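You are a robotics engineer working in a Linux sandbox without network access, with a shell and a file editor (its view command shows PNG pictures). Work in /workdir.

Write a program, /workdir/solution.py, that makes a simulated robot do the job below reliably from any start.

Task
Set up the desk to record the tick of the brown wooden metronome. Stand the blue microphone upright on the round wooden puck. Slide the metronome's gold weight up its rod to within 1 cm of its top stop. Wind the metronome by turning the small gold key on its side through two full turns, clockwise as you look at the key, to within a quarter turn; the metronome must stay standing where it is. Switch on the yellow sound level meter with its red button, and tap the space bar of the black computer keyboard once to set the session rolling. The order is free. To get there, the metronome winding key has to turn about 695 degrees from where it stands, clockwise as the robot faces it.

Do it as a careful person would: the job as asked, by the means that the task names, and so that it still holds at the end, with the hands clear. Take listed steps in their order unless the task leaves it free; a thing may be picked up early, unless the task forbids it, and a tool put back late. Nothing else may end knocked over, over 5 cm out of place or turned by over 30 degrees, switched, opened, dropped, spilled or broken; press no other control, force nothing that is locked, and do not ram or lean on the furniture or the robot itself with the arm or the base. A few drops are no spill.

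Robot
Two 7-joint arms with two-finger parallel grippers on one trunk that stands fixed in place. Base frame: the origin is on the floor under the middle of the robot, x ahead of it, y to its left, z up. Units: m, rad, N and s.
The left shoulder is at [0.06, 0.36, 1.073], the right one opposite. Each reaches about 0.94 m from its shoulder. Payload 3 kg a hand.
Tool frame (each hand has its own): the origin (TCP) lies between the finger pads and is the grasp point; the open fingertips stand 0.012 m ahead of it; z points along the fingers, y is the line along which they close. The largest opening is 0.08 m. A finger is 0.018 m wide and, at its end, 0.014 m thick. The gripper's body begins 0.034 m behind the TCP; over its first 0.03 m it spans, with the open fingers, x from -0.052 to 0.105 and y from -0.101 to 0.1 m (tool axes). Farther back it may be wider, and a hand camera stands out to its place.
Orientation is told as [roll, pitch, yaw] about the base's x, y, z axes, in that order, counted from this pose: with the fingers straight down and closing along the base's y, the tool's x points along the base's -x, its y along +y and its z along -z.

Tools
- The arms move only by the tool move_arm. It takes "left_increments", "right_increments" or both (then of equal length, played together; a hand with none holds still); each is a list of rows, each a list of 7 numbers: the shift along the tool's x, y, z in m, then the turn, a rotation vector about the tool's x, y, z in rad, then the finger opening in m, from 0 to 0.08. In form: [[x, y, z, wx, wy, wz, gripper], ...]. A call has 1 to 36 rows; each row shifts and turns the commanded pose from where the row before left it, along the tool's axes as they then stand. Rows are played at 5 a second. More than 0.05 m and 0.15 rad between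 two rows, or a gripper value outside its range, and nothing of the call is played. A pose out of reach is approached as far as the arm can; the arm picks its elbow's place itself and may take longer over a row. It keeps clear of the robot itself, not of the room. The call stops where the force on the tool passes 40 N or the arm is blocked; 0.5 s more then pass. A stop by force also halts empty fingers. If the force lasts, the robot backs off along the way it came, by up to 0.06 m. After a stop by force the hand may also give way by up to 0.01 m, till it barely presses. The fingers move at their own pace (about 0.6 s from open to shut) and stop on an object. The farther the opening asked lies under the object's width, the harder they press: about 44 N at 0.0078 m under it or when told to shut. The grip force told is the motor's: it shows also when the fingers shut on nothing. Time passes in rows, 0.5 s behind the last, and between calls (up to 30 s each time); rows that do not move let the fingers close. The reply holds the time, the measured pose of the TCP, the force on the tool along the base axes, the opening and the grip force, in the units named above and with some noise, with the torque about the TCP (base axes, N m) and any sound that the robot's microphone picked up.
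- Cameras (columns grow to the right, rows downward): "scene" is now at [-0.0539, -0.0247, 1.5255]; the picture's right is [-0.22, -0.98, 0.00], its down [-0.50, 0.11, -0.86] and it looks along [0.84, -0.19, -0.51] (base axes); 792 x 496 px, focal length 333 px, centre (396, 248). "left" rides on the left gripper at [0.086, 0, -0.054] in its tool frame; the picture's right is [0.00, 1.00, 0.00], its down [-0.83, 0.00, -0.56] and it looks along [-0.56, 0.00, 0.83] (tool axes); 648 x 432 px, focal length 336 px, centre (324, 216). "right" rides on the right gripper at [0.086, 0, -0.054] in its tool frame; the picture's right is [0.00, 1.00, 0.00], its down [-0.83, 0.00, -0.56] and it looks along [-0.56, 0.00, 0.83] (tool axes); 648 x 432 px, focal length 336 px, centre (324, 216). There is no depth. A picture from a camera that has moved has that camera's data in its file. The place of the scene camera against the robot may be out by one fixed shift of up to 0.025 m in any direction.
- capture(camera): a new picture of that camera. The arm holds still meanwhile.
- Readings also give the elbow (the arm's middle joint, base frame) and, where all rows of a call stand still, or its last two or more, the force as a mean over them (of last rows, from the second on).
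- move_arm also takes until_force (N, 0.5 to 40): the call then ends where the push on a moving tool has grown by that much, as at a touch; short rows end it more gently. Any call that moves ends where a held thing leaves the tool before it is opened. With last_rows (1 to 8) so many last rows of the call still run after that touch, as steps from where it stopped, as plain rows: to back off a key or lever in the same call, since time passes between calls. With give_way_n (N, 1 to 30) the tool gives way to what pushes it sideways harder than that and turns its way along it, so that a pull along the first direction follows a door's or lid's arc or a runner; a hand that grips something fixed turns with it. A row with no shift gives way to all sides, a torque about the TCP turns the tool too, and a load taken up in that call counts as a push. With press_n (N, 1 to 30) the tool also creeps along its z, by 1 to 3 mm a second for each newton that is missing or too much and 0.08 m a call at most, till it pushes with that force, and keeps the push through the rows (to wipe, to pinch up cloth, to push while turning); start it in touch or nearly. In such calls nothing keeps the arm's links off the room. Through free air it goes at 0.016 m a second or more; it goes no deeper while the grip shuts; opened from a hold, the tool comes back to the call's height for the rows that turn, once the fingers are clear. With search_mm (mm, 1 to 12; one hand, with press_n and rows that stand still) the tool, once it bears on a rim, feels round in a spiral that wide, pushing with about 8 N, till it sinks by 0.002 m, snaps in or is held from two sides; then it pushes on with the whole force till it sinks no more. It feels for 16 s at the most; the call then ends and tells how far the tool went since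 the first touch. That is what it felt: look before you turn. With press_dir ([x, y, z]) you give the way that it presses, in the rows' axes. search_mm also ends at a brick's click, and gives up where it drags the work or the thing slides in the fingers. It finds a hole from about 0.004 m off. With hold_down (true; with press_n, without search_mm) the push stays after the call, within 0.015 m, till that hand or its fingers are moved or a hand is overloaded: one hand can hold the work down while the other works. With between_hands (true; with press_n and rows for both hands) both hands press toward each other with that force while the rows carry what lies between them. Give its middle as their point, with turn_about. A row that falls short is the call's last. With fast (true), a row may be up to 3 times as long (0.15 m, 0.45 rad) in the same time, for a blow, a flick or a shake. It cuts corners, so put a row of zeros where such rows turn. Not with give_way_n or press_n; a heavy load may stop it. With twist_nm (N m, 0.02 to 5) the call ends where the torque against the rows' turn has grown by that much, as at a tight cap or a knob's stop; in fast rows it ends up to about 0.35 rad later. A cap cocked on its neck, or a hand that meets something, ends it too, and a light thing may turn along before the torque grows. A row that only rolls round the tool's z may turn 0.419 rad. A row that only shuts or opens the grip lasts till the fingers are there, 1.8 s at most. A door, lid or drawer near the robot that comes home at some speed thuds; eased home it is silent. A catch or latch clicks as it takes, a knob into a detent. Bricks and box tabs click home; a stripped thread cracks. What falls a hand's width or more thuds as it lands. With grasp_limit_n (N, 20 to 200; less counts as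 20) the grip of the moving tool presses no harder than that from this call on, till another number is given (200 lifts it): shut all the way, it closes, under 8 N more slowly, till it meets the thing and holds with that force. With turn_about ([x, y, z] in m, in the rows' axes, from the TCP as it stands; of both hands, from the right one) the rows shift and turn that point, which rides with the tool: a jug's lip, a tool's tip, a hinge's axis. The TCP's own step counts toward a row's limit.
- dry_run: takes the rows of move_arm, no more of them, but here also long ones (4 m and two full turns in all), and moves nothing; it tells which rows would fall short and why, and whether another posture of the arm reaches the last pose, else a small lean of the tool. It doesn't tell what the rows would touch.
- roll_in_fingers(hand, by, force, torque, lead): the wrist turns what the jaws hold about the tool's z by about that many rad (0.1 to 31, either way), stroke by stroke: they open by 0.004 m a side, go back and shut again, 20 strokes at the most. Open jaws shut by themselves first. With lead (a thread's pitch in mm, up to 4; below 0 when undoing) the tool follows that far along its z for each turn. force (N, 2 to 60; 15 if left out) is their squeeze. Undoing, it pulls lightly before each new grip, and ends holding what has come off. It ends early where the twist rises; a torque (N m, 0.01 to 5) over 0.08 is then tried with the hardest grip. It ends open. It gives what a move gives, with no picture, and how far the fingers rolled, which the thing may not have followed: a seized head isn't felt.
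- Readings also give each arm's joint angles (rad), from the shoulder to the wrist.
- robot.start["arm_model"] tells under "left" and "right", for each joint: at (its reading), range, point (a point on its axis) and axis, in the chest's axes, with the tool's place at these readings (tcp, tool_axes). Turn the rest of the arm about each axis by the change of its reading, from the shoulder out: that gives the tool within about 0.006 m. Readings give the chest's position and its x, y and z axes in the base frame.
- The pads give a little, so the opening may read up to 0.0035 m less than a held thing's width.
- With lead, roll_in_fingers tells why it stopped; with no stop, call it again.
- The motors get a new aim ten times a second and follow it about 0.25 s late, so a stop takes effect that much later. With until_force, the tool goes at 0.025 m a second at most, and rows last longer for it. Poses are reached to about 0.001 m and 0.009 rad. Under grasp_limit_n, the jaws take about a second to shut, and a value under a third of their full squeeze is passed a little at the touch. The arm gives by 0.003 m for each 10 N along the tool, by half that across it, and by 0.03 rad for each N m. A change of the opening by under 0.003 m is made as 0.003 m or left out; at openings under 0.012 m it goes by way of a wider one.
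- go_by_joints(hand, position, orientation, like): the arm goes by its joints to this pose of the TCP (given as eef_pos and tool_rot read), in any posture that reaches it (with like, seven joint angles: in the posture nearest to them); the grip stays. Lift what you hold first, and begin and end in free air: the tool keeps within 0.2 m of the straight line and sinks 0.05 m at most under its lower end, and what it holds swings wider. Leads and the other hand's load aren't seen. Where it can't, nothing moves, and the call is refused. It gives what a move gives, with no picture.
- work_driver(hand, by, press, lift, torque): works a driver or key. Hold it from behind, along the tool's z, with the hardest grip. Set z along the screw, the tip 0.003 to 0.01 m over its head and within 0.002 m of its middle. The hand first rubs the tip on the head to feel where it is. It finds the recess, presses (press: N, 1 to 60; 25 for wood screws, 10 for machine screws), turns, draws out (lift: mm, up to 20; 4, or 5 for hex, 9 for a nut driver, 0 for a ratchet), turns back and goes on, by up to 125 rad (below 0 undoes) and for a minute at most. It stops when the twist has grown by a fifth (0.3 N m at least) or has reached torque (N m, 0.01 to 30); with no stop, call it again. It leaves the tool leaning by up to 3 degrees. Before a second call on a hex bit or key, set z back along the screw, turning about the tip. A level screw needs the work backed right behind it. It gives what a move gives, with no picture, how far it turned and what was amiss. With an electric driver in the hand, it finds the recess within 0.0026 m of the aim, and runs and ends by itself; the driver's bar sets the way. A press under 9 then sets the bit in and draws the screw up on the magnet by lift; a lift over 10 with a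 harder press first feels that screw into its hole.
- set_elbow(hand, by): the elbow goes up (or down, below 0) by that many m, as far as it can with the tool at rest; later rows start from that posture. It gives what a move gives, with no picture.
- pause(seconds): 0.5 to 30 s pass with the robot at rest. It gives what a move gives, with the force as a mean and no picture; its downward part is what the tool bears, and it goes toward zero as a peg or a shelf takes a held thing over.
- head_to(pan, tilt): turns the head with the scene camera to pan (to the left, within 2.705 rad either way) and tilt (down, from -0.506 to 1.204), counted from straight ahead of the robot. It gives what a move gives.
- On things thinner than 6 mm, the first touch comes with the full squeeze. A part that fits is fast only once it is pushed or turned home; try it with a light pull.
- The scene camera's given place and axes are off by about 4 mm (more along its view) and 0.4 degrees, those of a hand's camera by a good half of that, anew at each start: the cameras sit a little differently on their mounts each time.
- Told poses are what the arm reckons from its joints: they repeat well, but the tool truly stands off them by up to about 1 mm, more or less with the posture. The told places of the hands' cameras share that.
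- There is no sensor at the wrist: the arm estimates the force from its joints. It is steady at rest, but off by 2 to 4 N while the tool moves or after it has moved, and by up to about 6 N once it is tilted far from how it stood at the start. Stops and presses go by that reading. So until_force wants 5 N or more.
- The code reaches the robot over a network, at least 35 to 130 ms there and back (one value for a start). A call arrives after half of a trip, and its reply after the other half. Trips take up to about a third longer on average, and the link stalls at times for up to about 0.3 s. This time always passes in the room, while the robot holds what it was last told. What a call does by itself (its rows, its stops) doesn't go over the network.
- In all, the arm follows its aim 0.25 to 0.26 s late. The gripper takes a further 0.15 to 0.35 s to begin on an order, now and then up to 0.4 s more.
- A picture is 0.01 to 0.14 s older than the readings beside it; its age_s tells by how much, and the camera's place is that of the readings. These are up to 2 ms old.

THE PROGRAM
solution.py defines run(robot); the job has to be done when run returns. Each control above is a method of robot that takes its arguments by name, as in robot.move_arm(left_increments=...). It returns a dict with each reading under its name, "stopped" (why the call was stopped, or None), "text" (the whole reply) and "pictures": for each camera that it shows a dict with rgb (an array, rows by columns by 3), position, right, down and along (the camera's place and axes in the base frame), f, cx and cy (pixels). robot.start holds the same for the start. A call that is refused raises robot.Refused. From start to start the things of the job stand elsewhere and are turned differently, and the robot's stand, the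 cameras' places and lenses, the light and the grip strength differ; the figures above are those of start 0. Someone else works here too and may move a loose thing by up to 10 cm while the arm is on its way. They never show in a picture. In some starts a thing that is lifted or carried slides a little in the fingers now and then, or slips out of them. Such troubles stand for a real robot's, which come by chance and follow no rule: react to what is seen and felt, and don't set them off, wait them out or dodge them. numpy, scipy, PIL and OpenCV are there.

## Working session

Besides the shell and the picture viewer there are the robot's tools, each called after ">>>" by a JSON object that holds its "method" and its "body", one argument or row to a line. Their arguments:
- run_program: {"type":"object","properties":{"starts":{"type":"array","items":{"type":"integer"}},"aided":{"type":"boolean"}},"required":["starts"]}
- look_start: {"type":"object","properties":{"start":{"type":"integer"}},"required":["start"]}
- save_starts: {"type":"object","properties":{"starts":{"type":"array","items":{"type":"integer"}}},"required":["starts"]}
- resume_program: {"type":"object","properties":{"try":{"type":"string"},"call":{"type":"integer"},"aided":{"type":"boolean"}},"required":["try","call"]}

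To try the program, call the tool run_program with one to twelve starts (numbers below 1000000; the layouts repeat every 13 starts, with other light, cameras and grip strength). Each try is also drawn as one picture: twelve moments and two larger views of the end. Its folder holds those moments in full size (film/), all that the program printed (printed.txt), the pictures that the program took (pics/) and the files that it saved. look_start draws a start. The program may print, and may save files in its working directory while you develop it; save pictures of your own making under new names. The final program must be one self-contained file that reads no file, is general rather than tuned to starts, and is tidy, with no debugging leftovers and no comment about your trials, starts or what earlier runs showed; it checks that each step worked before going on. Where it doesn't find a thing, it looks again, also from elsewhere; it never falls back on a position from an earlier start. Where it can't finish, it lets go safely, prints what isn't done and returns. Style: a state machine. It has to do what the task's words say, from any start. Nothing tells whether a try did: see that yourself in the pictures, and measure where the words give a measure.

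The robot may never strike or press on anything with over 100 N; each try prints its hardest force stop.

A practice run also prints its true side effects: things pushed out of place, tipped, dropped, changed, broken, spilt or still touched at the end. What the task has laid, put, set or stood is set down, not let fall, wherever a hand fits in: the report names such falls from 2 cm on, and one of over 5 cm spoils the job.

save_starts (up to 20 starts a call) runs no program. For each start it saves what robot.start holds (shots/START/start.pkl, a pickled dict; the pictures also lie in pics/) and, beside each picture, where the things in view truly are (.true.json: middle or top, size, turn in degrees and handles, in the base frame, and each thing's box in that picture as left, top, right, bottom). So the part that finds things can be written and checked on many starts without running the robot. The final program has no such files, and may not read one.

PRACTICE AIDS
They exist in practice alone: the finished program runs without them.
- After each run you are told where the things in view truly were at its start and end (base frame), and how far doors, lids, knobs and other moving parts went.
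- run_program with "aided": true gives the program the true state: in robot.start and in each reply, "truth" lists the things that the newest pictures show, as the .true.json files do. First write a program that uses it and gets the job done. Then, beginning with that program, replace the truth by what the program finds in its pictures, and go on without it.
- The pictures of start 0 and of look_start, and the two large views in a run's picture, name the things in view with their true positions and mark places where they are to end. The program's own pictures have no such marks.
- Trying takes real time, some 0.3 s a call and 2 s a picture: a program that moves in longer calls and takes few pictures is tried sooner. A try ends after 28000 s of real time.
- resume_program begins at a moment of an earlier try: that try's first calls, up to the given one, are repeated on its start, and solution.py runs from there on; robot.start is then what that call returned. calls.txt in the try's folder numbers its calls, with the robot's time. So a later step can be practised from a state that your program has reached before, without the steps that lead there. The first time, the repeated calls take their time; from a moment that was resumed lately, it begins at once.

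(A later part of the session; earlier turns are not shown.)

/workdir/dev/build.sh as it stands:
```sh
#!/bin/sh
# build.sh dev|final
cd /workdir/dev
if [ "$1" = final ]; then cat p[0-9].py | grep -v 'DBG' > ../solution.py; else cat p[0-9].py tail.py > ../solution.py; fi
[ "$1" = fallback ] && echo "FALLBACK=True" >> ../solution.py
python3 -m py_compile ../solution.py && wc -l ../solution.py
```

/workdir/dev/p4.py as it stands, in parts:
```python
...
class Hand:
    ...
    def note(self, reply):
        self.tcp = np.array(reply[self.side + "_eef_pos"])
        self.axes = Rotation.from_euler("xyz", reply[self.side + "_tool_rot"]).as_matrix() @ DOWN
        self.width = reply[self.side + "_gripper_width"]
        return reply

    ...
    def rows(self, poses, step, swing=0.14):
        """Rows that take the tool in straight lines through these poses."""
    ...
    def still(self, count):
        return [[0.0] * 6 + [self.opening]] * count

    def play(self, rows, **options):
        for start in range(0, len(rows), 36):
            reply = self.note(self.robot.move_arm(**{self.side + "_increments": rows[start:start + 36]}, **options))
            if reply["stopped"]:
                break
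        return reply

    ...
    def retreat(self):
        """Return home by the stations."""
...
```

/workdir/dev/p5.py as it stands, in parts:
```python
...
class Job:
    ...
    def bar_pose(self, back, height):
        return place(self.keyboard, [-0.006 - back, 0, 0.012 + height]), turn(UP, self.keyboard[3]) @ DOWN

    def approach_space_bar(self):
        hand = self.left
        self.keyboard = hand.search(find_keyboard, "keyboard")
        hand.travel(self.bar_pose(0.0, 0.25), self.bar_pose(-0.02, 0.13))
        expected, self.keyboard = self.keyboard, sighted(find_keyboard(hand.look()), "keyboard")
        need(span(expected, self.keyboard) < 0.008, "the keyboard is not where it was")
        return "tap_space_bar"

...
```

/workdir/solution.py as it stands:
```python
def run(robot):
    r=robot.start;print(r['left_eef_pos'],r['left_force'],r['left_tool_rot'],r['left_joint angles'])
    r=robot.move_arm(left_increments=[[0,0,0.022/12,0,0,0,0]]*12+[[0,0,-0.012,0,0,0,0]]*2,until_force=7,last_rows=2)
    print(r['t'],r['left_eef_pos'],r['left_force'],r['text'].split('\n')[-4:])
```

```bash
cd /workdir/dev && cat p2.py p4.py
```

```text
# ------------------------------------------------------------------- gripper

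DOWN = frame(-UP, -X)
WIDE = 0.08
BRIGHT = (0.33, 0.33, 0.33)
# A finger in the tool frame, y counted from its pad: the two white faces that
# the hand camera sees, and the room that the whole finger takes.
FINGER_FACES = (
    np.array([[0.009, 0.0138, 0.0101], [0.009, 0.0087, 0.0104], [0.009, 0.0089, -0.005],
              [0.009, 0.0139, -0.005]]),
    np.array([[0.009, 0.0152, -0.005], [0.009, 0.0077, -0.005], [-0.009, 0.0076, -0.0051],
              [-0.009, 0.0114, -0.0125], [0.009, 0.0236, -0.0175]]))
FINGER_ROOM = (
    box((-0.010, 0.010), (-0.002, 0.015), (-0.007, 0.012)),
    np.vstack([box((-0.010, 0.010), (0.006, 0.017), (-0.004,)), box((-0.012, 0.012), (0.018, 0.037), (-0.034,))]))


def finger_parts(pieces, opening, tcp=np.zeros(3), axes=np.eye(3)):
    return [Part(((piece + [0, opening / 2, 0]) * [1, side, 1]) @ axes.T + tcp, BRIGHT)
            for side in (1, -1) for piece in pieces]


def measure_mount(picture, eye, axes, opening):
    """A hand camera's true place and axes in the tool frame, from the rough ones
    and where it sees its own fingers; and the share of their outline that matches."""
    view = View(picture, eye, axes)
    faces = finger_parts(FINGER_FACES, opening)

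    def corrected(error):
        return eye + axes @ error[:3], axes @ Rotation.from_rotvec(error[3:]).as_matrix()

    def shape(error):
        true_eye, true_axes = corrected(error)
        return [face._replace(corners=(face.corners - true_eye) @ true_axes @ axes.T + eye) for face in faces]

    spread = [0.002, 0.002, 0.003] + [0.003] * 3
    rough = [fit([view], shape, [0, down, along, 0, 0, 0], spread, (14, 8, 4, 2))
             for down, along in ((0, 0), (0, 0.005), (0, -0.005), (0.003, 0), (-0.003, 0))]
    error, share = fit([view], shape, max(rough, key=lambda r: r[1])[0] * [1, 1, 1, 0, 0, 0], spread, (3, 2, 2))
    return corrected(error), share


# --------------------------------------------------------------------- hands

class Setback(Exception):
    """A step did not go as planned."""


def need(condition, complaint):
    if not condition:
        raise Setback(complaint)


def sighted(thing, name):
    """What a finder gave, unless that is nothing."""
    need(thing is not None, f"the {name} is out of sight")
    return thing


def leaning(direction, lean, camera_side):
    """Tool axes with the fingers leaning from straight down toward a direction; the
    camera is on that side of the hand (+1) or on the other (-1)."""
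    toward = heading(direction)
    return frame(toward * np.sin(lean) - UP * np.cos(lean), camera_side * toward)


class Hand:
    """One arm with its gripper and camera. It remembers the stations in free air
    by which it left home, so that it can always return the same way."""

    def __init__(self, robot, side, home, lookouts):
        self.robot, self.side = robot, side
        self.home, self.lookouts = np.array(home), np.array(lookouts)
        self.opening = WIDE
        self.stations = []
        self.note(robot.start)
        self.usual_joints = list(robot.start[side + "_joint angles"])
        picture = robot.start["pictures"][side]
        camera_axes = np.column_stack([picture[k] for k in ("right", "down", "along")])
        self.told_mount = self.axes.T @ (picture["position"] - self.tcp), self.axes.T @ camera_axes
        self.mount, self.mount_share = self.told_mount, 0.4
        self.calibrate(picture)

    def note(self, reply):
        self.tcp = np.array(reply[self.side + "_eef_pos"])
        self.axes = Rotation.from_euler("xyz", reply[self.side + "_tool_rot"]).as_matrix() @ DOWN
        self.width = reply[self.side + "_gripper_width"]
        return reply

    def calibrate(self, picture):
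        if self.mount_share < 0.78 and self.width > WIDE - 0.002:
            mount, share = measure_mount(picture, *self.told_mount, self.width)
            if share > self.mount_share:
                self.mount, self.mount_share = mount, share

    def look(self, hidden=()):
        picture = self.robot.capture(camera=self.side)["pictures"][self.side]
        self.calibrate(picture)
        fingers = finger_parts(FINGER_ROOM, self.width, self.tcp, self.axes)
        return View(picture, self.tcp + self.axes @ self.mount[0], self.axes @ self.mount[1], [*fingers, *hidden])

    def rows(self, poses, step, swing=0.14):
        """Rows that take the tool in straight lines through these poses."""
        tcp, axes, rows = self.tcp, self.axes, []
        for position, target in poses:
            shift, twist = position - tcp, Rotation.from_matrix(axes.T @ target).as_rotvec()
            count = int(max(np.linalg.norm(shift) / step, np.linalg.norm(twist) / swing)) + 1
            for k in range(count):
                now = axes @ Rotation.from_rotvec(twist * k / count).as_matrix()
                rows.append([*(now.T @ shift / count).tolist(), *(twist / count).tolist(), self.opening])
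            tcp, axes = position, target
        return rows

    def still(self, count):
        return [[0.0] * 6 + [self.opening]] * count

    def play(self, rows, **options):
        for start in range(0, len(rows), 36):
            reply = self.note(self.robot.move_arm(**{self.side + "_increments": rows[start:start + 36]}, **options))
            if reply["stopped"]:
                break
        return reply

    def arrived(self, position, axes):
        return (np.linalg.norm(self.tcp - position) < 0.005
                and Rotation.from_matrix(self.axes.T @ axes).magnitude() < 0.04)

    def follow(self, poses, step=0.04, swing=0.14, **options):
        for rows in (lambda: self.rows(poses, step, swing), lambda: self.rows(poses[-1:], 0.01, 0.05)):
            stopped = self.play(rows() + self.still(2), **options)["stopped"]
            need(not stopped, f"the {self.side} hand was {stopped}")
            if self.arrived(*poses[-1]):
                return
        raise Setback(f"the {self.side} hand does not reach {np.round(poses[-1][0], 3)}")

    def go(self, position, axes=None, **options):
        self.follow([(position, self.axes if axes is None else axes)], **options)

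    def travel(self, *poses):
        """Go on through stations in free air."""
        for pose in poses:
            self.go(*pose, step=0.025)
            self.stations.append(pose)

    def back_off(self, distance):
        self.go(self.tcp - distance * self.axes[:, 2], step=0.012)

    def feel(self, position, step, force):
        """Go toward a position, as far as nothing is in the way."""
        self.play(self.rows([(position, self.axes)], step) + self.still(2), until_force=force)

    def change_posture(self, position, axes, joints):
        """Go by the joints into the posture nearest to the given one, if need be
        by way of a place a little off the goal."""
        with warnings.catch_warnings():
            warnings.simplefilter("ignore")
            angles = Rotation.from_matrix(axes @ DOWN.T).as_euler("xyz")
        for detour in (0 * UP, 0.04 * UP, 0.02 * UP - 0.04 * X, 0.08 * UP - 0.04 * Y, 0.06 * UP + 0.04 * Y):
            with suppress(self.robot.Refused):
                reply = self.note(self.robot.go_by_joints(hand=self.side, position=(position + detour).tolist(),
                                                          orientation=angles.tolist(), like=list(joints)))
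                need(not reply["stopped"], f"the {self.side} arm was {reply['stopped']}")
                return
        raise Setback(f"the {self.side} arm finds no way into the posture")

    def grip(self, opening, **options):
        self.opening = opening
        self.play(self.still(4), **options)

    def press(self, depth, force):
        """Push down by up to depth until the force is met, and lift off at once.
        Tells whether something clicked."""
        down = self.rows([(self.tcp - depth * UP, self.axes)], 0.002)
        lift = [[*(self.axes.T @ UP * 0.012).tolist(), 0.0, 0.0, 0.0, self.opening]] * 2
        return "click" in self.play(down + lift, until_force=force, last_rows=2)["text"]

    def retreat(self):
        """Return home by the stations."""
        if self.stations:
            self.go(self.stations[-1][0], step=0.02)
        self.opening = WIDE
        if self.stations or not self.arrived(self.home, DOWN):
            self.follow([*self.stations[::-1], (self.home, DOWN)])
        self.stations = []

    def search(self, finder, name):
        """Look from one lookout after another until the finder finds its thing."""
        for lookout in self.lookouts:
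            if not self.arrived(lookout, DOWN):
                self.go(lookout, DOWN)
            found = finder(self.look())
            if found is not None:
                return found
        raise Setback(f"the {name} is nowhere to be seen")
```

```bash
cd /workdir/dev && cat p5.py
```

```text
# ----------------------------------------------------------------------- job

RIGHT_HOME, LEFT_HOME = (0.52, -0.27, 1.14), (0.55, 0.32, 1.13)
RIGHT_LOOKOUTS = (RIGHT_HOME, (0.58, -0.17, 1.15), (0.48, -0.38, 1.17), (0.66, -0.25, 1.12))
LEFT_LOOKOUTS = ((0.6, 0.22, 1.13), (0.52, 0.35, 1.15), (0.66, 0.06, 1.13), (0.66, 0.42, 1.13))
LEFT_SHOULDER = np.array([0.06, 0.36, 1.073])

BUTTON_FORCES, BAR_FORCES = (7.0, 15.0, 28.0), (7.0, 10.0, 15.0)
LIT = 1.15
WEIGHT_OPENING, KEY_OPENING, FETCH_OPENING = 0.034, 0.012, 0.062
WINDING, LAST_ROLL = np.radians(705), np.radians(140)
LEVEL_HAND_JOINTS = (-0.85, 1.0, 0.7, 2.5, 2.75, 1.55, -0.6)
MIC_GRIP_HEIGHT = MIC_HEIGHT - 0.021
CARRY_LEVEL = DESK + PUCK_HEIGHT + 0.015
MOST_STEPS = 30


def lean_to_reach(points):
    """The least lean of the left hand that keeps its wrist within reach of these points."""
    for lean in np.radians(np.arange(10, 46, 2)):
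        sine, cosine = np.sin(lean), np.cos(lean)
        if all(np.hypot(span(p, LEFT_SHOULDER) - 0.207 * sine - 0.088 * cosine,
                        p[2] - LEFT_SHOULDER[2] + 0.207 * cosine - 0.088 * sine) < 0.685 for p in points):
            break
    return lean


def outward(point):
    return bearing(point - LEFT_SHOULDER)


def way_round(keyboard, start, end):
    """The corners by which a microphone gets from start to end without passing over the keyboard."""
    def inside(point):
        local = turn(UP, -keyboard[3]) @ (point - keyboard[:3])
        return all(low - MIC_RADIUS < v < high + MIC_RADIUS for v, (low, high) in zip(local, KEYBOARD_EXTENT))

    if not any(inside(point) for point in np.linspace(start, end, 40)):
        return []
    (_, far), sides = KEYBOARD_EXTENT
    corners = place(keyboard, box((far + 0.04,), np.add(sides, (-0.04, 0.04)), (0,)))
    return [min(corners, key=lambda corner: span(corner, start))]


class Job:
    """The state machine. Each state is a method that does one step, checks it and
    names the next state of its task, or None when the task is done. After a
    setback the hands are cleared and the task begins again at its first state,
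    with a look from another place."""

    TASKS = (("switching on the level meter", "approach_meter", 3),
             ("raising the metronome's weight", "approach_weight", 3),
             ("winding the metronome", "approach_key", 4),
             ("standing the microphone on the puck", "approach_microphone", 7),
             ("tapping the space bar", "approach_space_bar", 3))

    def __init__(self, robot):
        self.robot = robot
        self.right = Hand(robot, "right", RIGHT_HOME, RIGHT_LOOKOUTS)
        self.left = Hand(robot, "left", LEFT_HOME, LEFT_LOOKOUTS)
        self.meter = self.metronome = self.puck = self.keyboard = self.mic = None
        self.button_forces, self.bar_forces = list(BUTTON_FORCES), list(BAR_FORCES)
        self.swing = self.height = 0.0
        self.roll, self.wound, self.wing = 0.0, 0.0, None
        self.level_station = None
        self.let_go = None  # the method that frees a hand from what it is at

    def run(self):
        undone = [name for name, first, attempts in self.TASKS
                  if not any(self.attempt(name, first) for _ in range(attempts))]
        if not any(self.attempt("clearing the hands", None) for _ in range(2)):
            undone.append("clearing the hands")
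        print("Not done: " + "; ".join(undone) if undone else "The desk is set up.")

    def attempt(self, name, state):
        try:
            self.clear_hands()
            for _ in range(MOST_STEPS):
                if state is None:
                    return True
                state = getattr(self, state)()
            raise Setback("it makes no headway")
        except (Setback, self.robot.Refused, ValueError, cv2.error) as trouble:
            print(f"Setback in {name}: {trouble}")
            for hand in (self.left, self.right):
                hand.lookouts = np.roll(hand.lookouts, -1, axis=0)
            return False

    def clear_hands(self):
        if self.let_go:
            self.let_go()
            self.let_go = None
        self.left.retreat()
        self.right.retreat()

    # The level meter: the near edge of the shut, leaning fingertips presses the button.

    def meter_pose(self, offset):
        axes = leaning(0.0, np.radians(30), 1)
        return self.meter[:3] + offset - axes @ [-0.009, 0, 0.012], axes

    def look_at_meter(self):
        """From close above, place the meter anew; tells whether its display is lit."""
        for _ in range(3):
            self.right.opening = WIDE
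            self.right.go(*self.meter_pose([-0.02, 0, 0.09]))
            view = self.right.look()
            expected, self.meter = self.meter, sighted(find_meter(view), "level meter")
            if span(expected, self.meter) < 0.015:
                return display_glow(view, self.meter) > LIT
        raise Setback("the meter does not stay in its place")

    def approach_meter(self):
        hand = self.right
        self.meter = hand.search(find_meter, "level meter")
        hand.travel((hand.home, turn(UP, 1.6) @ DOWN), self.meter_pose([-0.12, 0, 0.26]),
                    self.meter_pose([-0.02, 0, 0.09]))
        return None if self.look_at_meter() else "press_button"

    def press_button(self):
        need(self.button_forces, "the red button does not give")
        self.right.opening = 0.0
        self.right.go(*self.meter_pose([0, 0, 0.014]), step=0.012)
        self.right.press(0.024, self.button_forces.pop(0))
        return None if self.look_at_meter() else "press_button"

    # The weight: pinched from the front and lifted along its rod.

    def weight_pose(self, back, height):
        axes = leaning(self.metronome[3] - np.pi / 2, np.radians(64), 1)
        point = turn(Y, self.swing) @ (height * UP) + ROD_PIVOT + [0, 0.008, 0.006]
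        return place(self.metronome, point) - back * axes[:, 2], axes

    def weight_lookout(self, back, lean):
        axes = leaning(self.metronome[3] - np.radians(65), lean, 1)
        return place(self.metronome, ROD_PIVOT + 0.115 * UP) - back * axes[:, 2], axes

    def look_at_weight(self):
        """Place the metronome and its weight anew; tells whether the weight is up."""
        for _ in range(3):
            self.right.go(*self.weight_lookout(0.085, np.radians(76)), step=0.02)
            expected = self.metronome
            self.metronome, self.swing, self.height = sighted(find_weight(self.right.look(), expected), "weight")
            if span(expected, self.metronome) < 0.008:
                return self.height > WEIGHT_TOP_STOP - 0.007
        raise Setback("the metronome does not stay in its place")

    def approach_weight(self):
        hand = self.right
        self.metronome = hand.search(find_metronome, "metronome")
        hand.opening = WEIGHT_OPENING
        hand.travel(self.weight_lookout(0.2, np.radians(40)), self.weight_lookout(0.085, np.radians(76)))
        return None if self.look_at_weight() else "raise_weight"

    def raise_weight(self):
        hand = self.right
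        hand.go(*self.weight_pose(0.035, self.height), step=0.02)
        self.let_go = self.leave_weight
        hand.go(*self.weight_pose(0.0, self.height), step=0.008, until_force=10)
        hand.grip(0.0, grasp_limit_n=20)
        need(0.012 < hand.width < 0.024, "the fingers missed the weight")
        hand.go(*self.weight_pose(0.0, WEIGHT_TOP_STOP - 0.002), step=0.004)
        self.leave_weight()
        need(self.look_at_weight(), "the weight is not at the top")

    def leave_weight(self):
        self.right.grip(WEIGHT_OPENING)
        self.let_go = None
        self.right.back_off(0.035)

    # The key: the level hand takes its wing, rolls, lets go and rolls back, stroke by stroke.

    def key_pose(self, back, roll):
        axes = turn(UP, self.metronome[3]) @ turn(X, roll) @ frame(X, UP)
        return place(self.metronome, KEY_AXIS - back * X), axes

    def roll_to(self, back, roll):
        rolls = np.linspace(self.roll, roll, int(abs(roll - self.roll) / 2) + 2)[1:]
        self.roll = roll
        self.right.follow([self.key_pose(back, r) for r in rolls])

    def approach_key(self):
        hand = self.right
        self.metronome = hand.search(find_metronome, "metronome")
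        hand.opening, self.roll = KEY_OPENING, 0.0
        hand.travel((np.array([0.43, -0.33, 1.02]), DOWN))
        position, axes = self.key_pose(0.19, 0.0)
        self.level_station = position + 0.06 * UP, axes
        self.let_go = self.leave_key
        hand.change_posture(*self.level_station, LEVEL_HAND_JOINTS)
        hand.go(self.key_pose(0.14, 0.0)[0] + 0.03 * UP, axes)
        self.metronome, _ = sighted(find_key([hand.look()], self.metronome), "key")
        hand.go(*self.key_pose(0.125, 0.0), step=0.01, until_force=15)
        return "measure_key"

    def measure_key(self):
        views = []
        for roll in np.radians([35, -45]):
            self.roll_to(0.122, roll)
            views.append(self.right.look())
        self.metronome, wing = sighted(find_key(views, self.metronome), "key")
        if self.wing is not None:
            self.wound += wrap(wing - self.wing, np.pi)
        self.wing = wing
        return "turn_key" if self.wound < WINDING - np.radians(25) else None

    def turn_key(self):
        hand = self.right
        first = wrap(self.wing - np.pi / 2 + np.radians(25), np.pi) - np.radians(25)
        stroke = min(LAST_ROLL - first, WINDING - self.wound)
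        self.roll_to(0.108, first)
        hand.go(*self.key_pose(0.085, first), step=0.006, until_force=10)
        hand.grip(0.0, grasp_limit_n=20)
        need(0.002 < hand.width < 0.006, "the fingers missed the key")
        try:
            self.roll_to(0.085, first + stroke)
        finally:
            halfway = self.key_pose(0.0, first + stroke / 2)[1]
            rolled = stroke / 2 + Rotation.from_matrix(halfway.T @ hand.axes).as_rotvec()[2]
            self.wound, self.wing, self.roll = self.wound + rolled, self.wing + rolled, first + rolled
        hand.grip(KEY_OPENING)
        hand.go(*self.key_pose(0.122, self.roll), step=0.012)
        return "measure_key"

    def leave_key(self):
        hand = self.right
        if hand.opening != KEY_OPENING:
            hand.grip(KEY_OPENING)
        if hand.axes[2, 2] > -0.5:
            hand.go(hand.tcp - 0.04 * hand.axes[:, 2], step=0.012)
            hand.go(*self.level_station)
        hand.change_posture(*hand.stations[-1], hand.usual_joints)

    # The microphone: taken by its head, carried low and set down by touch.

    def look_for_microphone(self, view):
        return find_microphone(view, self.puck)

    def microphone_placed(self):
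        return self.mic.axis[2] > 0.5 and span(self.mic.foot, self.puck) < 0.015

    def approach_microphone(self):
        hand = self.left
        self.keyboard = hand.search(find_keyboard, "keyboard")
        self.puck = hand.search(find_puck, "puck")
        self.mic = hand.search(self.look_for_microphone, "microphone")
        return None if self.microphone_placed() else "aim_at_microphone"

    def microphone_stayed(self):
        expected, self.mic = self.mic, sighted(self.look_for_microphone(self.left.look()), "microphone")
        return span(middle_of(expected), middle_of(self.mic)) < 0.012 and expected.axis @ self.mic.axis > 0.95

    def aim_at_microphone(self):
        middle = middle_of(self.mic)
        self.left.opening = WIDE
        self.left.go(middle - 0.09 * heading(outward(middle)) + 0.145 * UP, leaning(outward(middle), 0.17, -1),
                     step=0.02)
        if not self.microphone_stayed():
            return "aim_at_microphone"
        if self.mic.axis[2] > 0.5:
            return "grasp_microphone"
        ready = self.ready_place()
        near = span(self.mic.foot, ready.foot) < 0.04 and self.mic.axis @ ready.axis > 0.9
        return "raise_microphone" if near else "fetch_microphone"

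    def grasp_pose(self, back, up):
        grip = self.mic.foot + MIC_GRIP_HEIGHT * UP
        lean = lean_to_reach([grip, self.puck + (MIC_GRIP_HEIGHT + 0.015) * UP])
        axes = leaning(outward(grip), lean, -1)
        return grip - back * axes[:, 2] + up * UP, axes

    def grasp_microphone(self):
        hand = self.left
        hand.go(*self.grasp_pose(0.045, 0.015), step=0.02)
        if not self.microphone_stayed():
            return "aim_at_microphone"
        self.let_go = self.put_microphone_down
        hand.go(*self.grasp_pose(0.0, 0.0), step=0.008, until_force=10)
        need(self.microphone_stayed(), "the microphone is not between the fingers")
        self.take_microphone()
        self.move_upright(self.mic.foot)
        return "carry_microphone"

    def take_microphone(self):
        hand = self.left
        hand.grip(0.0)
        need(abs(hand.width - 2 * MIC_RADIUS) < 0.006, "the fingers missed the microphone")
        self.mic = self.mic._replace(foot=hand.tcp - self.mic.axis * ((hand.tcp - self.mic.foot) @ self.mic.axis))

    def move_microphone(self, goal, across):
        """Take the held microphone to a goal, with the fingers closing along across."""
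        hand = self.left
        foot, axis = hand.axes.T @ (self.mic.foot - hand.tcp), hand.axes.T @ self.mic.axis
        axes = frame(goal.axis, across) @ frame(axis, Y).T
        try:
            hand.go(goal.foot - axes @ foot, axes, step=0.012, swing=0.08)
        finally:
            self.mic = Microphone(hand.tcp + hand.axes @ foot, hand.axes @ axis)
        need(hand.width > MIC_RADIUS, "the microphone slipped from the fingers")

    def move_upright(self, spot):
        """Bring the held microphone to hang upright over a spot, and see how it then sits."""
        hand = self.left
        self.move_microphone(standing(spot[:2], CARRY_LEVEL), heading(outward(spot) + np.pi / 2))
        self.mic = sighted(find_held_microphone(hand.look(), self.mic, hand.tcp, hand.axes), "held microphone")

    def carry_microphone(self):
        for corner in way_round(self.keyboard, self.mic.foot, self.puck):
            self.move_upright(corner)
        if span(self.mic.foot, self.puck) > 0.11:
            self.move_upright(self.puck + 0.1 * heading(bearing(self.mic.foot - self.puck)))
        return "centre_microphone"

    def centre_microphone(self):
        if self.mic.foot[2] < CARRY_LEVEL - 0.005:
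            self.move_upright(self.mic.foot)
        puck = find_puck(self.left.look(mic_parts(self.mic)))
        self.puck = self.right.search(find_puck, "puck") if puck is None else puck
        if span(self.puck, self.mic.foot) < 0.008 and self.mic.axis[2] > np.cos(0.06):
            return "set_microphone"
        self.move_upright(self.puck)
        return "centre_microphone"

    def put_microphone_down(self):
        """Lower the microphone, if it is held, until it touches what is under it; let go and back off."""
        hand = self.left
        if hand.opening == 0 and hand.width > MIC_RADIUS:
            hand.feel(hand.tcp - (self.mic.foot[2] - DESK + 0.012) * UP, 0.002, 6)
        hand.grip(FETCH_OPENING if self.mic.axis[2] < 0.5 else WIDE)
        self.let_go = None
        hand.stations = [(hand.tcp - 0.09 * hand.axes[:, 2] + 0.08 * UP, hand.axes)]
        hand.back_off(0.05)

    def set_microphone(self):
        self.put_microphone_down()
        self.left.retreat()
        return "approach_microphone"

    # A fallen microphone is laid on the free desk beside the keyboard, where the hand can swing it upright.

    def ready_place(self):
        foot = place(self.keyboard, [0.06, KEYBOARD_EXTENT[1][1] + 0.24, 0])
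        return Microphone(np.append(foot[:2], DESK + MIC_RADIUS), heading(self.keyboard[3] - np.pi / 2))

    def take_lying_microphone(self, grip, axes):
        hand = self.left
        hand.opening = FETCH_OPENING
        hand.follow([(grip - back * axes[:, 2] + up * UP, axes) for back, up in ((0.08, 0.06), (0.06, 0.0))])
        self.let_go = self.put_microphone_down
        need(self.microphone_stayed(), "the microphone is not where it was")
        hand.feel(grip, 0.008, 8)
        need(np.linalg.norm(hand.tcp - grip) < 0.012, "the fingers do not get round the microphone")
        self.take_microphone()
        self.move_microphone(self.mic._replace(foot=self.mic.foot + 0.04 * UP), hand.axes[:, 1])

    def fetch_microphone(self):
        hand, middle, ready = self.left, middle_of(self.mic), self.ready_place()
        fingers = leaning(outward(middle), lean_to_reach([middle]), -1)[:, 2]
        self.take_lying_microphone(middle, frame(fingers, -np.copysign(1, self.mic.axis[0]) * self.mic.axis))
        side = np.sign(hand.axes[:, 1] @ np.cross(UP, self.mic.axis))
        self.move_microphone(ready._replace(foot=ready.foot + 0.04 * UP), side * np.cross(UP, ready.axis))
        self.put_microphone_down()
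        hand.retreat()
        self.mic = ready
        return "aim_at_microphone"

    def raise_microphone(self):
        grip = self.mic.foot + MIC_GRIP_HEIGHT * self.mic.axis
        self.take_lying_microphone(grip, leaning(bearing(-self.mic.axis), np.radians(35), 1))
        self.move_upright(grip)
        return "carry_microphone"

    # The space bar: the far edge of the shut fingertips comes down on its middle.

    def bar_pose(self, back, height):
        return place(self.keyboard, [-0.006 - back, 0, 0.012 + height]), turn(UP, self.keyboard[3]) @ DOWN

    def approach_space_bar(self):
        hand = self.left
        self.keyboard = hand.search(find_keyboard, "keyboard")
        hand.travel(self.bar_pose(0.0, 0.25), self.bar_pose(-0.02, 0.13))
        expected, self.keyboard = self.keyboard, sighted(find_keyboard(hand.look()), "keyboard")
        need(span(expected, self.keyboard) < 0.008, "the keyboard is not where it was")
        return "tap_space_bar"

    def tap_space_bar(self):
        hand = self.left
        need(self.bar_forces, "the space bar does not give")
        hand.opening = 0.0
        hand.go(*self.bar_pose(0.0, 0.012), step=0.015)
        need(hand.press(0.022, self.bar_forces.pop(0)), "the space bar gave no click")


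def run(robot):
    Job(robot).run()
```

```bash
cd /workdir/dev && cat p3.py
```

```text
# -------------------------------------------------------------------- things
#
# Every finder takes a view and gives the thing's pose, or None.

BROWN, GOLD, BLUE = (0.9, -0.4, -0.5), (0.4, 0.35, -0.45), (-0.7, 0.0, 0.7)
RED, DARK = (0.7, -0.35, -0.35), (-0.4, -0.4, 0.1)


def placed(pose, parts):
    return [part._replace(corners=place(pose, part.corners)) for part in parts]


# The metronome's frame: origin under the key's axis, which runs along x with the
# key at -x; the rod stands before the face at +y.
METRONOME = (
    Part(np.vstack([box((-0.0525, 0.0525), (-0.0395, 0.038), (0.002,)),
                    box((-0.014, 0.014), (0.006, 0.038), (0.198,))]), BROWN, 0.002),
    Part(box((-0.0525, 0.0525), (0.038, 0.058), (0.002, 0.034)), BROWN, 0.002))
SCALE_CARD = Part(box((-0.011, 0.011), (0.0402, 0.0405), (0.066, 0.185)), BRIGHT)
ROD_PIVOT = np.array([0.0, 0.051, 0.042])
WEIGHT = np.vstack([box((-half, half), (-0.005, 0.005), (z,)) for half, z in ((0.0095, 0.008), (0.0056, -0.007))])
WEIGHT_TOP_STOP = 0.134
KEY_AXIS = np.array([0.0, 0.0, 0.03])
KEY_WING = box((-0.0825, -0.068), (-0.013, 0.013), (-0.0015, 0.0015))
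KEY_STEM = drum(0.002, -0.068, -0.049)[:, ::-1]
POSE_SPREAD = (0.004, 0.004, 0.0015, 0.04)


def weight_part(pose, swing, height):
    """The weight at a height along the rod, which leans by swing."""
    return Part(place(pose, (WEIGHT + height * UP) @ turn(Y, swing).T + ROD_PIVOT), GOLD)


def key_parts(pose, angle):
    return [Part(place(pose, piece @ turn(X, angle).T + KEY_AXIS), GOLD) for piece in (KEY_WING, KEY_STEM)]


def gold_mask(view, wood):
    """What is clearly yellower than the pixels of the metronome's wood, or glints."""
    red, green, blue = np.moveaxis(cv2.GaussianBlur(view.rgb, (0, 0), 0.8), 2, 0)
    yellowness = (green + 18) / (blue + 18)
    glinting = (red > 235) & (green > 215) & (blue < green - 15)
    usual = np.median(yellowness[wood]) if wood.any() else np.inf
    return (yellowness > 1.22 * usual) & (red > green) | glinting


def find_metronome(view):
    hue, saturation, value = colours(view)
    reddish = (hue > -10) & (hue < 32) & (value > 18)
    brown = ndimage.binary_propagation(tidy(reddish & (saturation > 0.25), 3, 5),
                                       mask=tidy(reddish & (saturation > 0.12), 3, 5))
    whole = (Part(np.vstack([part.corners for part in METRONOME])),)

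    def shape(values, parts=METRONOME):
        return placed(np.insert(values, 2, DESK), parts)

    best = (None, 0.0)
    for patch, centre in blobs(view, brown, 500):
        filled, gold = convex(patch) & view.free, gold_mask(view, patch)
        middle = view.on_plane(centre, (DESK + 0.09) * UP)
        for yaw in np.arange(4) * np.pi / 2:
            guesses = [(*(middle - 0.015 * heading(a + np.pi / 2))[:2], a) for a in yaw + np.array([-0.5, 0, 0.5])]
            values, covered = match(view, filled, lambda v: shape(v, whole), guesses, (0.01, 0.01, 0.2))
            if covered > 0.65:
                values, share = fit([view], shape, values, (0.008, 0.008, 0.15), (8, 5, 3, 2))
                pose = np.insert(values, 2, DESK)
                key = shade(view, gold, key_parts(pose, 0.0))
                if share > 0.45 and key > 0.2 and covered + share + key > best[1]:
                    best = (np.append(pose[:3], wrap(pose[3])), covered + share + key)
                    DBG.update(covered=covered, share=share, key=key)
    return best[0]


def gold_within(view, pose, room):
    """The gold inside a room of the metronome's frame."""
    gold = gold_mask(view, view.cover(placed(pose, METRONOME)) & view.free)
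    return gold & view.cover([Part(place(pose, room))]) & view.free


def refit(views, parts, pose, reaches):
    """The best fit of the metronome's parts from guesses on and round a pose."""
    shifts = np.pad(np.vstack([np.zeros(3), disc(0.005, 0, 4)]), ((0, 0), (0, 1)))
    fits = [fit(views, lambda p: placed(p, parts), pose + shift, POSE_SPREAD, reaches) for shift in shifts]
    return max(fits, key=lambda found: found[1])[0]


def find_weight(view, pose):
    """The metronome's pose, the rod's swing and the weight's height along the rod."""
    pose = refit([view], METRONOME + (SCALE_CARD,), pose, (12, 6, 3))
    gold = gold_within(view, pose, box((-0.03, 0.03), (0.05,), (0.08, 0.19)))
    best = (None, 0.45)
    for patch, centre in blobs(view, tidy(gold, 5, 3), 60):
        offset = view.on_plane(centre, place(pose, ROD_PIVOT), turn(UP, pose[3]) @ Y) - place(pose, ROD_PIVOT)
        guess = (np.arctan2(offset @ heading(pose[3]), offset[2]), np.linalg.norm(offset))
        found = match(view, patch, lambda v: [weight_part(pose, *v)], [guess], (0.02, 0.002))
        best = max(best, found, key=lambda r: r[1])
    if best[0] is None:
        return None

    def shape(values):
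        return placed(values[:4], METRONOME + (SCALE_CARD,)) + [weight_part(values[:4], *values[4:])]

    values, share = fit([view], shape, [*pose, *best[0]], POSE_SPREAD + (0.02, 0.002), (4, 3, 2))
    DBG.update(covered=best[1], share=share)
    return (values[:4], *values[4:]) if share > 0.35 else None


def find_key(views, pose):
    """The metronome's pose and the angle of the key's wing from level, within half a turn."""
    pose = refit(views, METRONOME, pose, (16, 8, 4, 3))
    sweep = drum(0.017, -0.086, -0.049)[:, ::-1] + KEY_AXIS
    patches = [tidy(gold_within(view, pose, sweep), 3, 2) for view in views]

    def agreement(angle):
        return np.mean([overlap(view, patch, key_parts(pose, angle)) for view, patch in zip(views, patches)])

    def shape(values):
        return placed(values[:4], METRONOME) + key_parts(values[:4], values[4])

    angle = max(np.radians(np.arange(0, 180, 4)), key=agreement)
    values, share = fit(views, shape, [*pose, angle], POSE_SPREAD + (0.1,), (4, 3, 2))
    pose, angle = values[:4], values[4]
    DBG.update(covered=agreement(angle), share=share)
    return (pose, angle) if agreement(angle) > 0.4 and share > 0.35 else None


# The level meter's frame: origin on top of the red button, the display at -y.
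METER_PLATE = Part(box((-0.0365, 0.0125), (-0.063, 0.035), (-0.0045,)), DARK)
METER_BUTTON = Part(box((-0.007, 0.007), (-0.006, 0.006), (-0.004, 0.0)), RED)
METER_RIM = pattern(border((-0.0395, 0.0155), (-0.0665, 0.0385)),
                    np.vstack([border((-0.031, 0.007), (-0.058, 0.030)), border((-0.052, 0.028), (-0.079, 0.051))]))
BUTTON_HEIGHT = 0.034


def redness(view, points):
    red, green, _ = view.read(view.project(points)[None])[0].mean(0)
    return (red - green) / (red + green + 1)


def find_meter(view):
    hue, saturation, value = colours(view, 0.7)
    yellow = (hue > 35) & (hue < 70) & (saturation > 0.35) & (value > 70)
    rim = yellow | (view.rgb[..., :2].min(2) > 200)
    pose, score = scan(view, rim, DESK + BUTTON_HEIGHT - 0.005, METER_RIM, np.radians(np.arange(0, 180, 4)))
    if score < 0.4:
        return None
    pose[2] = DESK + BUTTON_HEIGHT
    opposite = np.append(place(pose, (-0.024, -0.028, 0)), pose[3] + np.pi)
    pose = max(pose, opposite, key=lambda p: redness(view, place(p, disc(0.003, 0))))

    def shape(values):
        return placed(values, (METER_PLATE, METER_BUTTON))

    pose, share = fit([view], shape, pose, (0.003, 0.003, 0.001, 0.05), (5, 3, 2))
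    red = redness(view, place(pose, disc(0.003, 0))) - redness(view, place(pose, disc(0.003, 0) - 0.024 * X))
    return pose if share > 0.5 and red > 0.04 else None


def display_glow(view, meter):
    """How much brighter the meter's display is than the plate beside it."""
    def brightness(ys):
        points = place(meter, box(np.linspace(-0.028, 0.005, 12), ys, (-0.004,)))
        return np.percentile(view.read(view.project(points)[None])[..., 1], 70)

    return brightness(np.linspace(-0.049, -0.035, 6)) / (brightness((-0.024, -0.02)) + 1)


# The puck's frame: origin in the middle of its top.
PUCK_RADIUS, PUCK_HEIGHT = 0.06, 0.02
PUCK_RIM = pattern(np.vstack([disc(PUCK_RADIUS - 0.005, 0, 48), disc(PUCK_RADIUS - 0.02, 0)]),
                   disc(PUCK_RADIUS + 0.007, 0, 48))


def pale_wood(view):
    red, _, blue = np.moveaxis(view.rgb, 2, 0)
    return np.clip((red - 2 * np.maximum(blue - red, 0) - 70) / 130, 0, 1)


def puck_top(centre):
    return Part(disc(PUCK_RADIUS, 0, 36) + [*centre[:2], DESK + PUCK_HEIGHT], BRIGHT)


def find_puck(view):
    pose, score = scan(view, pale_wood(view), DESK + PUCK_HEIGHT, PUCK_RIM, (0.0,))
    values, share = fit([view], lambda centre: [puck_top(centre)], pose[:2], (0.004, 0.004), (6, 4, 3))
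    DBG.update(score=score,share=share)
    return np.append(values, pose[2]) if score > 0.25 and share > 0.35 else None


# The keyboard's frame: origin on top of the space bar, x toward the further rows.
# Each row lists its keys' widths from the left, with the gaps as negative widths.
KEY_PITCH, KEY_HEIGHT = 0.0187, 0.03
KEY_ROWS = {
    0: [1.25] * 3 + [6.25] + [1.25] * 4 + [-0.25, 1, 1, 1, -0.25, 2, 1],
    1: [2.25] + [1] * 10 + [2.75, -1.25, 1, -1.25, 1, 1, 1],
    2: [1.75] + [1] * 11 + [2.25, -3.5, 1, 1, 1],
    3: [1.5] + [1] * 12 + [1.5, -0.25, 1, 1, 1, -0.25, 1, 1, 1],
    4: [1] * 13 + [2, -0.25, 1, 1, 1, -0.25, 1, 1, 1, 1],
    5.25: [1, -1] + [1] * 4 + [-0.5] + [1] * 4 + [-0.5] + [1] * 4 + [-0.25, 1, 1, 1]}
KEYS = [(row * KEY_PITCH, (6.875 - end) * KEY_PITCH, (6.875 - end + width) * KEY_PITCH)
        for row, widths in KEY_ROWS.items() for width, end in zip(widths, np.cumsum(np.abs(widths))) if width > 0]
KEYBOARD_EXTENT = ((-0.025, 0.12), (-0.305, 0.14))


def key_points(ahead):
    """Points across all key tops, so far ahead of their middles."""
    return np.vstack([box((x + ahead,), np.arange(right + 0.0063, left - 0.005, 0.006), (0,))
                      for x, right, left in KEYS])


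def find_keyboard(view):
    """The keys' tops are brighter than their flanks, with or without glare."""
    white = np.log(view.rgb.min(2) + 12)
    relief = np.tanh(3 * (white - cv2.GaussianBlur(white, (0, 0), 0.005 * view.f / (view.eye[2] - DESK))))
    flanks = np.vstack([box((x - 0.002, x + 0.002), (right + 0.002, left - 0.002), (0,)) for x, right, left in KEYS])
    marks = pattern(np.vstack([key_points(-0.004), key_points(0.003)]), np.vstack([key_points(-0.0085), flanks]))
    pose, score = scan(view, relief, DESK + KEY_HEIGHT, marks, np.radians(np.arange(-45, 45, 0.75)))
    brinks = pattern(key_points(-0.005), key_points(-0.008))

    def shifted(change):
        return pose + [0.001 * change[0], 0, 0, 0.005 * change[1]]

    def mismatch(change):
        pixels = view.project(place(shifted(change), brinks * [1, 1, 0]))
        return -np.sum(view.read(pixels[None], relief)[0] * view.sees(pixels) * brinks[:, 2])

    change = minimize(mismatch, np.zeros(2), method="Nelder-Mead",
                      options={"initial_simplex": np.vstack([np.zeros(2), np.eye(2)]), "xatol": 0.05}).x
    DBG.update(score=score, change=change)
    return shifted(change) if score > 0.3 else None


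# The microphone: the middle of its foot, and the direction from there to its head.
Microphone = namedtuple("Microphone", "foot axis")
MIC_RADIUS, MIC_BODY, MIC_HEIGHT = 0.021, 0.089, 0.151
MIC_RANGE = ((0.52, 1.0), (-0.15, 0.55))


def mic_points(mic, points):
    """Points of the microphone's own frame in the base frame."""
    return points @ frame(mic.axis, np.array([0.6, 0.5, 0.4])).T + mic.foot


def mic_parts(mic):
    return [Part(mic_points(mic, drum(MIC_RADIUS - 0.001, 0, MIC_BODY)), BLUE),
            Part(mic_points(mic, drum(MIC_RADIUS, MIC_BODY, MIC_HEIGHT)), BRIGHT)]


def standing(values, level=DESK):
    return Microphone(np.array([*values, level]), UP)


def lying(values):
    axis = heading(values[2])
    return Microphone(np.array([*values[:2], DESK + MIC_RADIUS]) - axis * MIC_BODY / 2, axis)


def middle_of(mic):
    return mic.foot + mic.axis * MIC_HEIGHT / 2


def blue_mask(view, least_hue=195, least_saturation=0.25):
    hue, saturation, value = colours(view)
    return tidy((hue > least_hue) & (hue < 250) & (saturation > least_saturation) & (value > 20), 5, 3)


def blue_microphones(view):
    """Matches, standing or lying, each with the share of its outline that fits. The
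    narrower sense of blue parts the microphone from a screen's light on the desk."""
    for patch, centre in blobs(view, blue_mask(view), 120) + blobs(view, blue_mask(view, 206, 0.33), 120):
        feet = [view.on_plane(centre, (DESK + z) * UP)[:2] for z in (0.02, 0.045, 0.07, 0.09)]
        middle = view.on_plane(centre, (DESK + MIC_RADIUS) * UP)
        tries = [(partial(standing, level=level), feet, (0.005, 0.005)) for level in (DESK, DESK + PUCK_HEIGHT)]
        for angles in np.arange(24).reshape(2, 12) * np.pi / 12:
            guesses = [(*(middle + shift * heading(a))[:2], a) for a in angles for shift in (-0.025, 0, 0.025)]
            tries.append((lying, guesses, (0.005, 0.005, 0.15)))
        for posture, guesses, steps in tries:
            def shape(values):
                return mic_parts(posture(values))

            values, covered = match(view, patch, shape, guesses, steps)
            if covered > 0.55:
                values, share = fit([view], shape, values, steps, (6, 4, 3))
                if share > 0.35:
                    yield posture(values), (covered + share) / 2


def microphones_on_puck(view, puck):
    """Matches standing there, known by their outline and the wood that they hide, as the puck tints the blue."""
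    top, wood = view.cover([puck_top(puck)]) & view.free, pale_wood(view)
    if not top.any():
        return

    def shape(values):
        return [part._replace(tint=None) for part in mic_parts(standing(values, puck[2]))]

    def hiding(values):
        body, head = (view.cover([part]) for part in shape(values))
        return np.sum(np.percentile(wood[top], 70) / 2 - wood[body & ~head & top]) / top.sum()

    guesses = np.vstack([np.zeros(3), disc(0.018, 0, 6), disc(0.038, 0, 12)])[:, :2] + puck[:2]
    for guess in sorted(guesses, key=hiding)[-5:]:
        values, share = fit([view], shape, guess, (0.008, 0.008), (12, 8, 5, 3))
        if share > 0.6 and hiding(values) > 0.01:
            yield standing(values, puck[2]), share


def ribbing(view, mic):
    """How much fine contrast there is where the ribbed head should be."""
    grey = np.log(view.rgb.mean(2) + 12)
    pitch = 0.004 * view.f / view.depth(middle_of(mic))
    fine = np.abs(cv2.GaussianBlur(grey, (0, 0), 0.7) - cv2.GaussianBlur(grey, (0, 0), min(pitch, 20)))
    return shade(view, fine, [Part(mic_points(mic, drum(0.012, MIC_BODY + 0.01, MIC_HEIGHT - 0.01)))])


def find_microphone(view, puck):
    def plausible(mic):
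        in_range = all(low < v < high for v, (low, high) in zip(middle_of(mic), MIC_RANGE))
        borne = mic.axis[2] < 0.5 or (span(mic.foot, puck) < PUCK_RADIUS) == (mic.foot[2] > DESK)
        return in_range and borne and ribbing(view, mic) > 0.06

    matches = [found for found in (*microphones_on_puck(view, puck), *blue_microphones(view)) if plausible(found[0])]
    DBG.update(scores=[m[1] for m in matches])
    return max(matches, key=lambda found: found[1])[0] if matches else None


def find_held_microphone(view, mic, tcp, axes):
    """The microphone in the fingers, where it may have slid and tilted since it was mic."""
    def moved(values):
        slide, shift, tilt = values
        swing = turn(axes[:, 1], tilt)
        offset = mic.foot - tcp - slide * mic.axis + shift * np.cross(axes[:, 1], mic.axis)
        return Microphone(tcp + swing @ offset, swing @ mic.axis)

    def shape(values):
        return mic_parts(moved(values))

    trials = [(slide, 0, tilt) for slide in np.arange(-0.004, 0.025, 0.004) for tilt in np.linspace(-0.3, 0.3, 9)]
    blue = blue_mask(view) & view.free & view.cover([Part(np.vstack([shape(t)[0].corners for t in trials]))])
    trials.sort(key=lambda trial: overlap(view, blue, shape(trial)))
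    fits = [fit([view], shape, trial, (0.003, 0.002, 0.04), (6, 4, 3)) for trial in trials[-8:]]
    values, share = max(fits, key=lambda found: found[1] + 2 * overlap(view, blue, shape(found[0])))
    DBG.update(share=share, values=values)
    return moved(values) if share > 0.35 else None
```

```bash
cd /workdir && ls -d */ | head -50; ls tries 2>/dev/null | tail -30; D=$(ls -d */020_start105 2>/dev/null); echo $D; ls $D; sed -n 115,126p $D/calls.txt | cut -c1-400; cat $D/printed.txt
```

```text
__pycache__/
dev/
pics/
runs/
shots/
start0/
v/
runs/020_start105
calls.txt
film
film.png
pics
printed.txt
solution.py
115 218.3 s move_arm
116 218.3 s capture
117 221.7 s move_arm
118 223.7 s move_arm
119 223.7 s capture
120 227.6 s move_arm
121 230.3 s move_arm
122 232.6 s move_arm
123 235.8 s move_arm
The desk is set up.
```

```bash
cd /workdir/dev && cat tail.py && cat > bars.py <<'EOF'

def run(robot):
    job = Job(robot)
    job.approach_space_bar()
    hand = job.left
    hand.opening = 0.0
    rng = np.random.default_rng(1)
    out = open("bars.txt", "w")
    for name, depth, step in (("old", 0.022, 0.002), ("new", 0.018, 0.0015)):
        for k in range(30):
            p, a = job.bar_pose(rng.uniform(-0.001, 0.001), 0.012 + rng.uniform(-0.0005, 0.0005))
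            hand.go(p, a, step=0.015)
            t0 = None
            down = hand.rows([(hand.tcp - depth * UP, hand.axes)], step)
            lift = [[*(hand.axes.T @ UP * 0.012).tolist(), 0.0, 0.0, 0.0, hand.opening]] * 2
            z0 = hand.tcp[2]
            r = hand.play(down + lift, until_force=7.0, last_rows=2)
            print(name, k, "click" in r["text"], r["stopped"], round(hand.tcp[2] - z0, 4), r["t"], r["text"][:200].replace("\n", " | ") if k < 1 else "", file=out, flush=True)
    hand.go(*job.bar_pose(0.0, 0.002), step=0.005)
    for k in range(11):
        hand.play(hand.rows([(hand.tcp * [1, 1, 0] + job.bar_pose(0.0, 0.001 - 0.001 * k)[0] * [0, 0, 1], hand.axes)], 0.002) + hand.still(3))
        r = hand.note(robot.pause(seconds=0.5))
        print("depth", k - 1, round(job.bar_pose(0, 0)[0][2] - hand.tcp[2], 4), r["left_force"], file=out, flush=True)
    hand.retreat()
EOF
./build.sh final && cat bars.py >> ../solution.py
```

```text
# ---- dev logging
import pickle as _pk, time as _tm
DBG={};_L=[None];_REC=[];_ST=['']
np.set_printoptions(precision=4,suppress=True,linewidth=220)
def _log(*a): print(*a,file=_L[0],flush=True)
_T={};FALLBACK=False
def _flat(n,r): return np.r_[r[0],r[1:]] if n in('find_key','find_weight') else np.r_[r.foot+r.axis*.0755,r.axis] if 'microphone' in n else np.array(r)
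def _true(n,a):
    if not _T: return None
    g=lambda k,f='centre':np.array(_T[k][f],float)
    try:
        if n in('find_metronome','find_key','find_weight'):
            ax=g('metronome winding key','axis');M=np.r_[g('metronome winding key','pivot')+0.06*ax-[0,0,.03],bearing(ax)]
            if n=='find_metronome': return M
            if n=='find_key': return M,np.radians(_T['metronome winding key']['now'])
            return M,-np.radians(_T['metronome rod']['now']),_T['metronome weight']['now']+WEIGHT_TOP_STOP-.075
        if n=='find_meter': return np.r_[g('level meter power button','handles')[0],0]
        if n=='find_keyboard': return np.r_[g('space bar','handles')[0],-0.016]
        if n=='find_puck': return g('record rest puck')+[0,0,.01]
        if 'microphone' in n and _T['ribbon microphone']['tilt']<8: return Microphone(g('ribbon microphone')-[0,0,.0755],UP)
    except KeyError: pass
def _wrapf(name):
    f=globals()[name]
    def g(*a):
        DBG.clear();t=_tm.process_time();r=f(*a)
        _log('   FIND',name,r,{k:np.round(v,3).tolist() for k,v in DBG.items()},round(_tm.process_time()-t,1))
        t=_true(name,a)
        if t is not None:
            e=None if r is None else (_flat(name,r)-_flat(name,t))*1e3
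            if e is not None and name=='find_key': e[-1]=wrap(e[-1]/1e3,np.pi)*1e3
            bad=e is None or np.abs(e[:3]).max()>(3 if name in('find_key','find_weight') else 9) or (name=='find_key' and abs(e[-1])>200) or (name=='find_weight' and abs(e[-1])>3)
            _log('   ERR',name,None if e is None else e.round(1),'BAD' if bad else '')
            if bad and FALLBACK: r=t
        _REC[-1]['finds'].append((name,[tuple(x) if isinstance(x,tuple) else x for x in a[1:]],tuple(r) if isinstance(r,tuple) else r));_pk.dump(_REC,open('views.pkl','wb'));return r
    globals()[name]=g
for _n in [n for n in list(globals()) if n.startswith('find_') and '_on_' not in n or n=='display_glow']: _wrapf(_n)
_note=Hand.note;_look=Hand.look
def _n2(s,r):
    h=s.side
    _log(' t',r['t'],h,r[h+'_eef_pos'],r[h+'_tool_rot'],'F',r[h+'_force'],'w',r[h+'_gripper_width'],'q',np.round(r[h+'_joint angles'],2).tolist(),r['stopped'] or '',[x for x in r['text'].split('\n') if not x.startswith(('left_','right_','t:','chest','head')) and 'allow a turn' not in x] if r['t'] else '')
    return _note(s,r)
def _l2(s,hidden=()):
    cap=s.robot.capture;box_={}
    class P:
        def capture(_,**k): box_['r']=cap(**k);return box_['r']
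    rb=s.robot;s.robot=P()
    try: v=_look(s,hidden)
    finally: s.robot=rb
    tr=box_['r'].get('truth');_T.update({x['name']:x for x in tr or []})
    _REC.append(dict(side=s.side,state=_ST[0],eye=v.eye,axes=v.axes,f=v.f,tcp=s.tcp,tool=s.axes,width=s.width,hidden=[tuple(p) for p in hidden],truth=tr,finds=[]))
    _log('  LOOK',len(_REC)-1,s.side,round(s.mount_share,2),[(x['name'][-10:],x['centre'],x.get('now',x.get('tilt'))) for x in tr or [] if any(k in x['name'] for k in (('weight','winding','power') if s.side=='right' else ('ribbon','puck','space')))])
    return v
Hand.note=_n2;Hand.look=_l2
def _wraps(name):
    f=getattr(Job,name)
    def g(s):
        _ST[0]=name;_log('STATE',name,'wound',round(np.degrees(s.wound),1))
        try: return f(s)
        except Exception as e: _log('   !!',repr(e));raise
    setattr(Job,name,g)
for _n in [n for n in vars(Job) if n.startswith(('approach_','press_','raise_','measure_','turn_','aim_','grasp_m','carry_','centre_','set_','tap_','leave_','clear_','lift_','right_','fetch_','put_'))]: _wraps(_n)
_run=run
def run(robot):
    _L[0]=open('log.txt','w');_run(robot)
1247 ../solution.py
```

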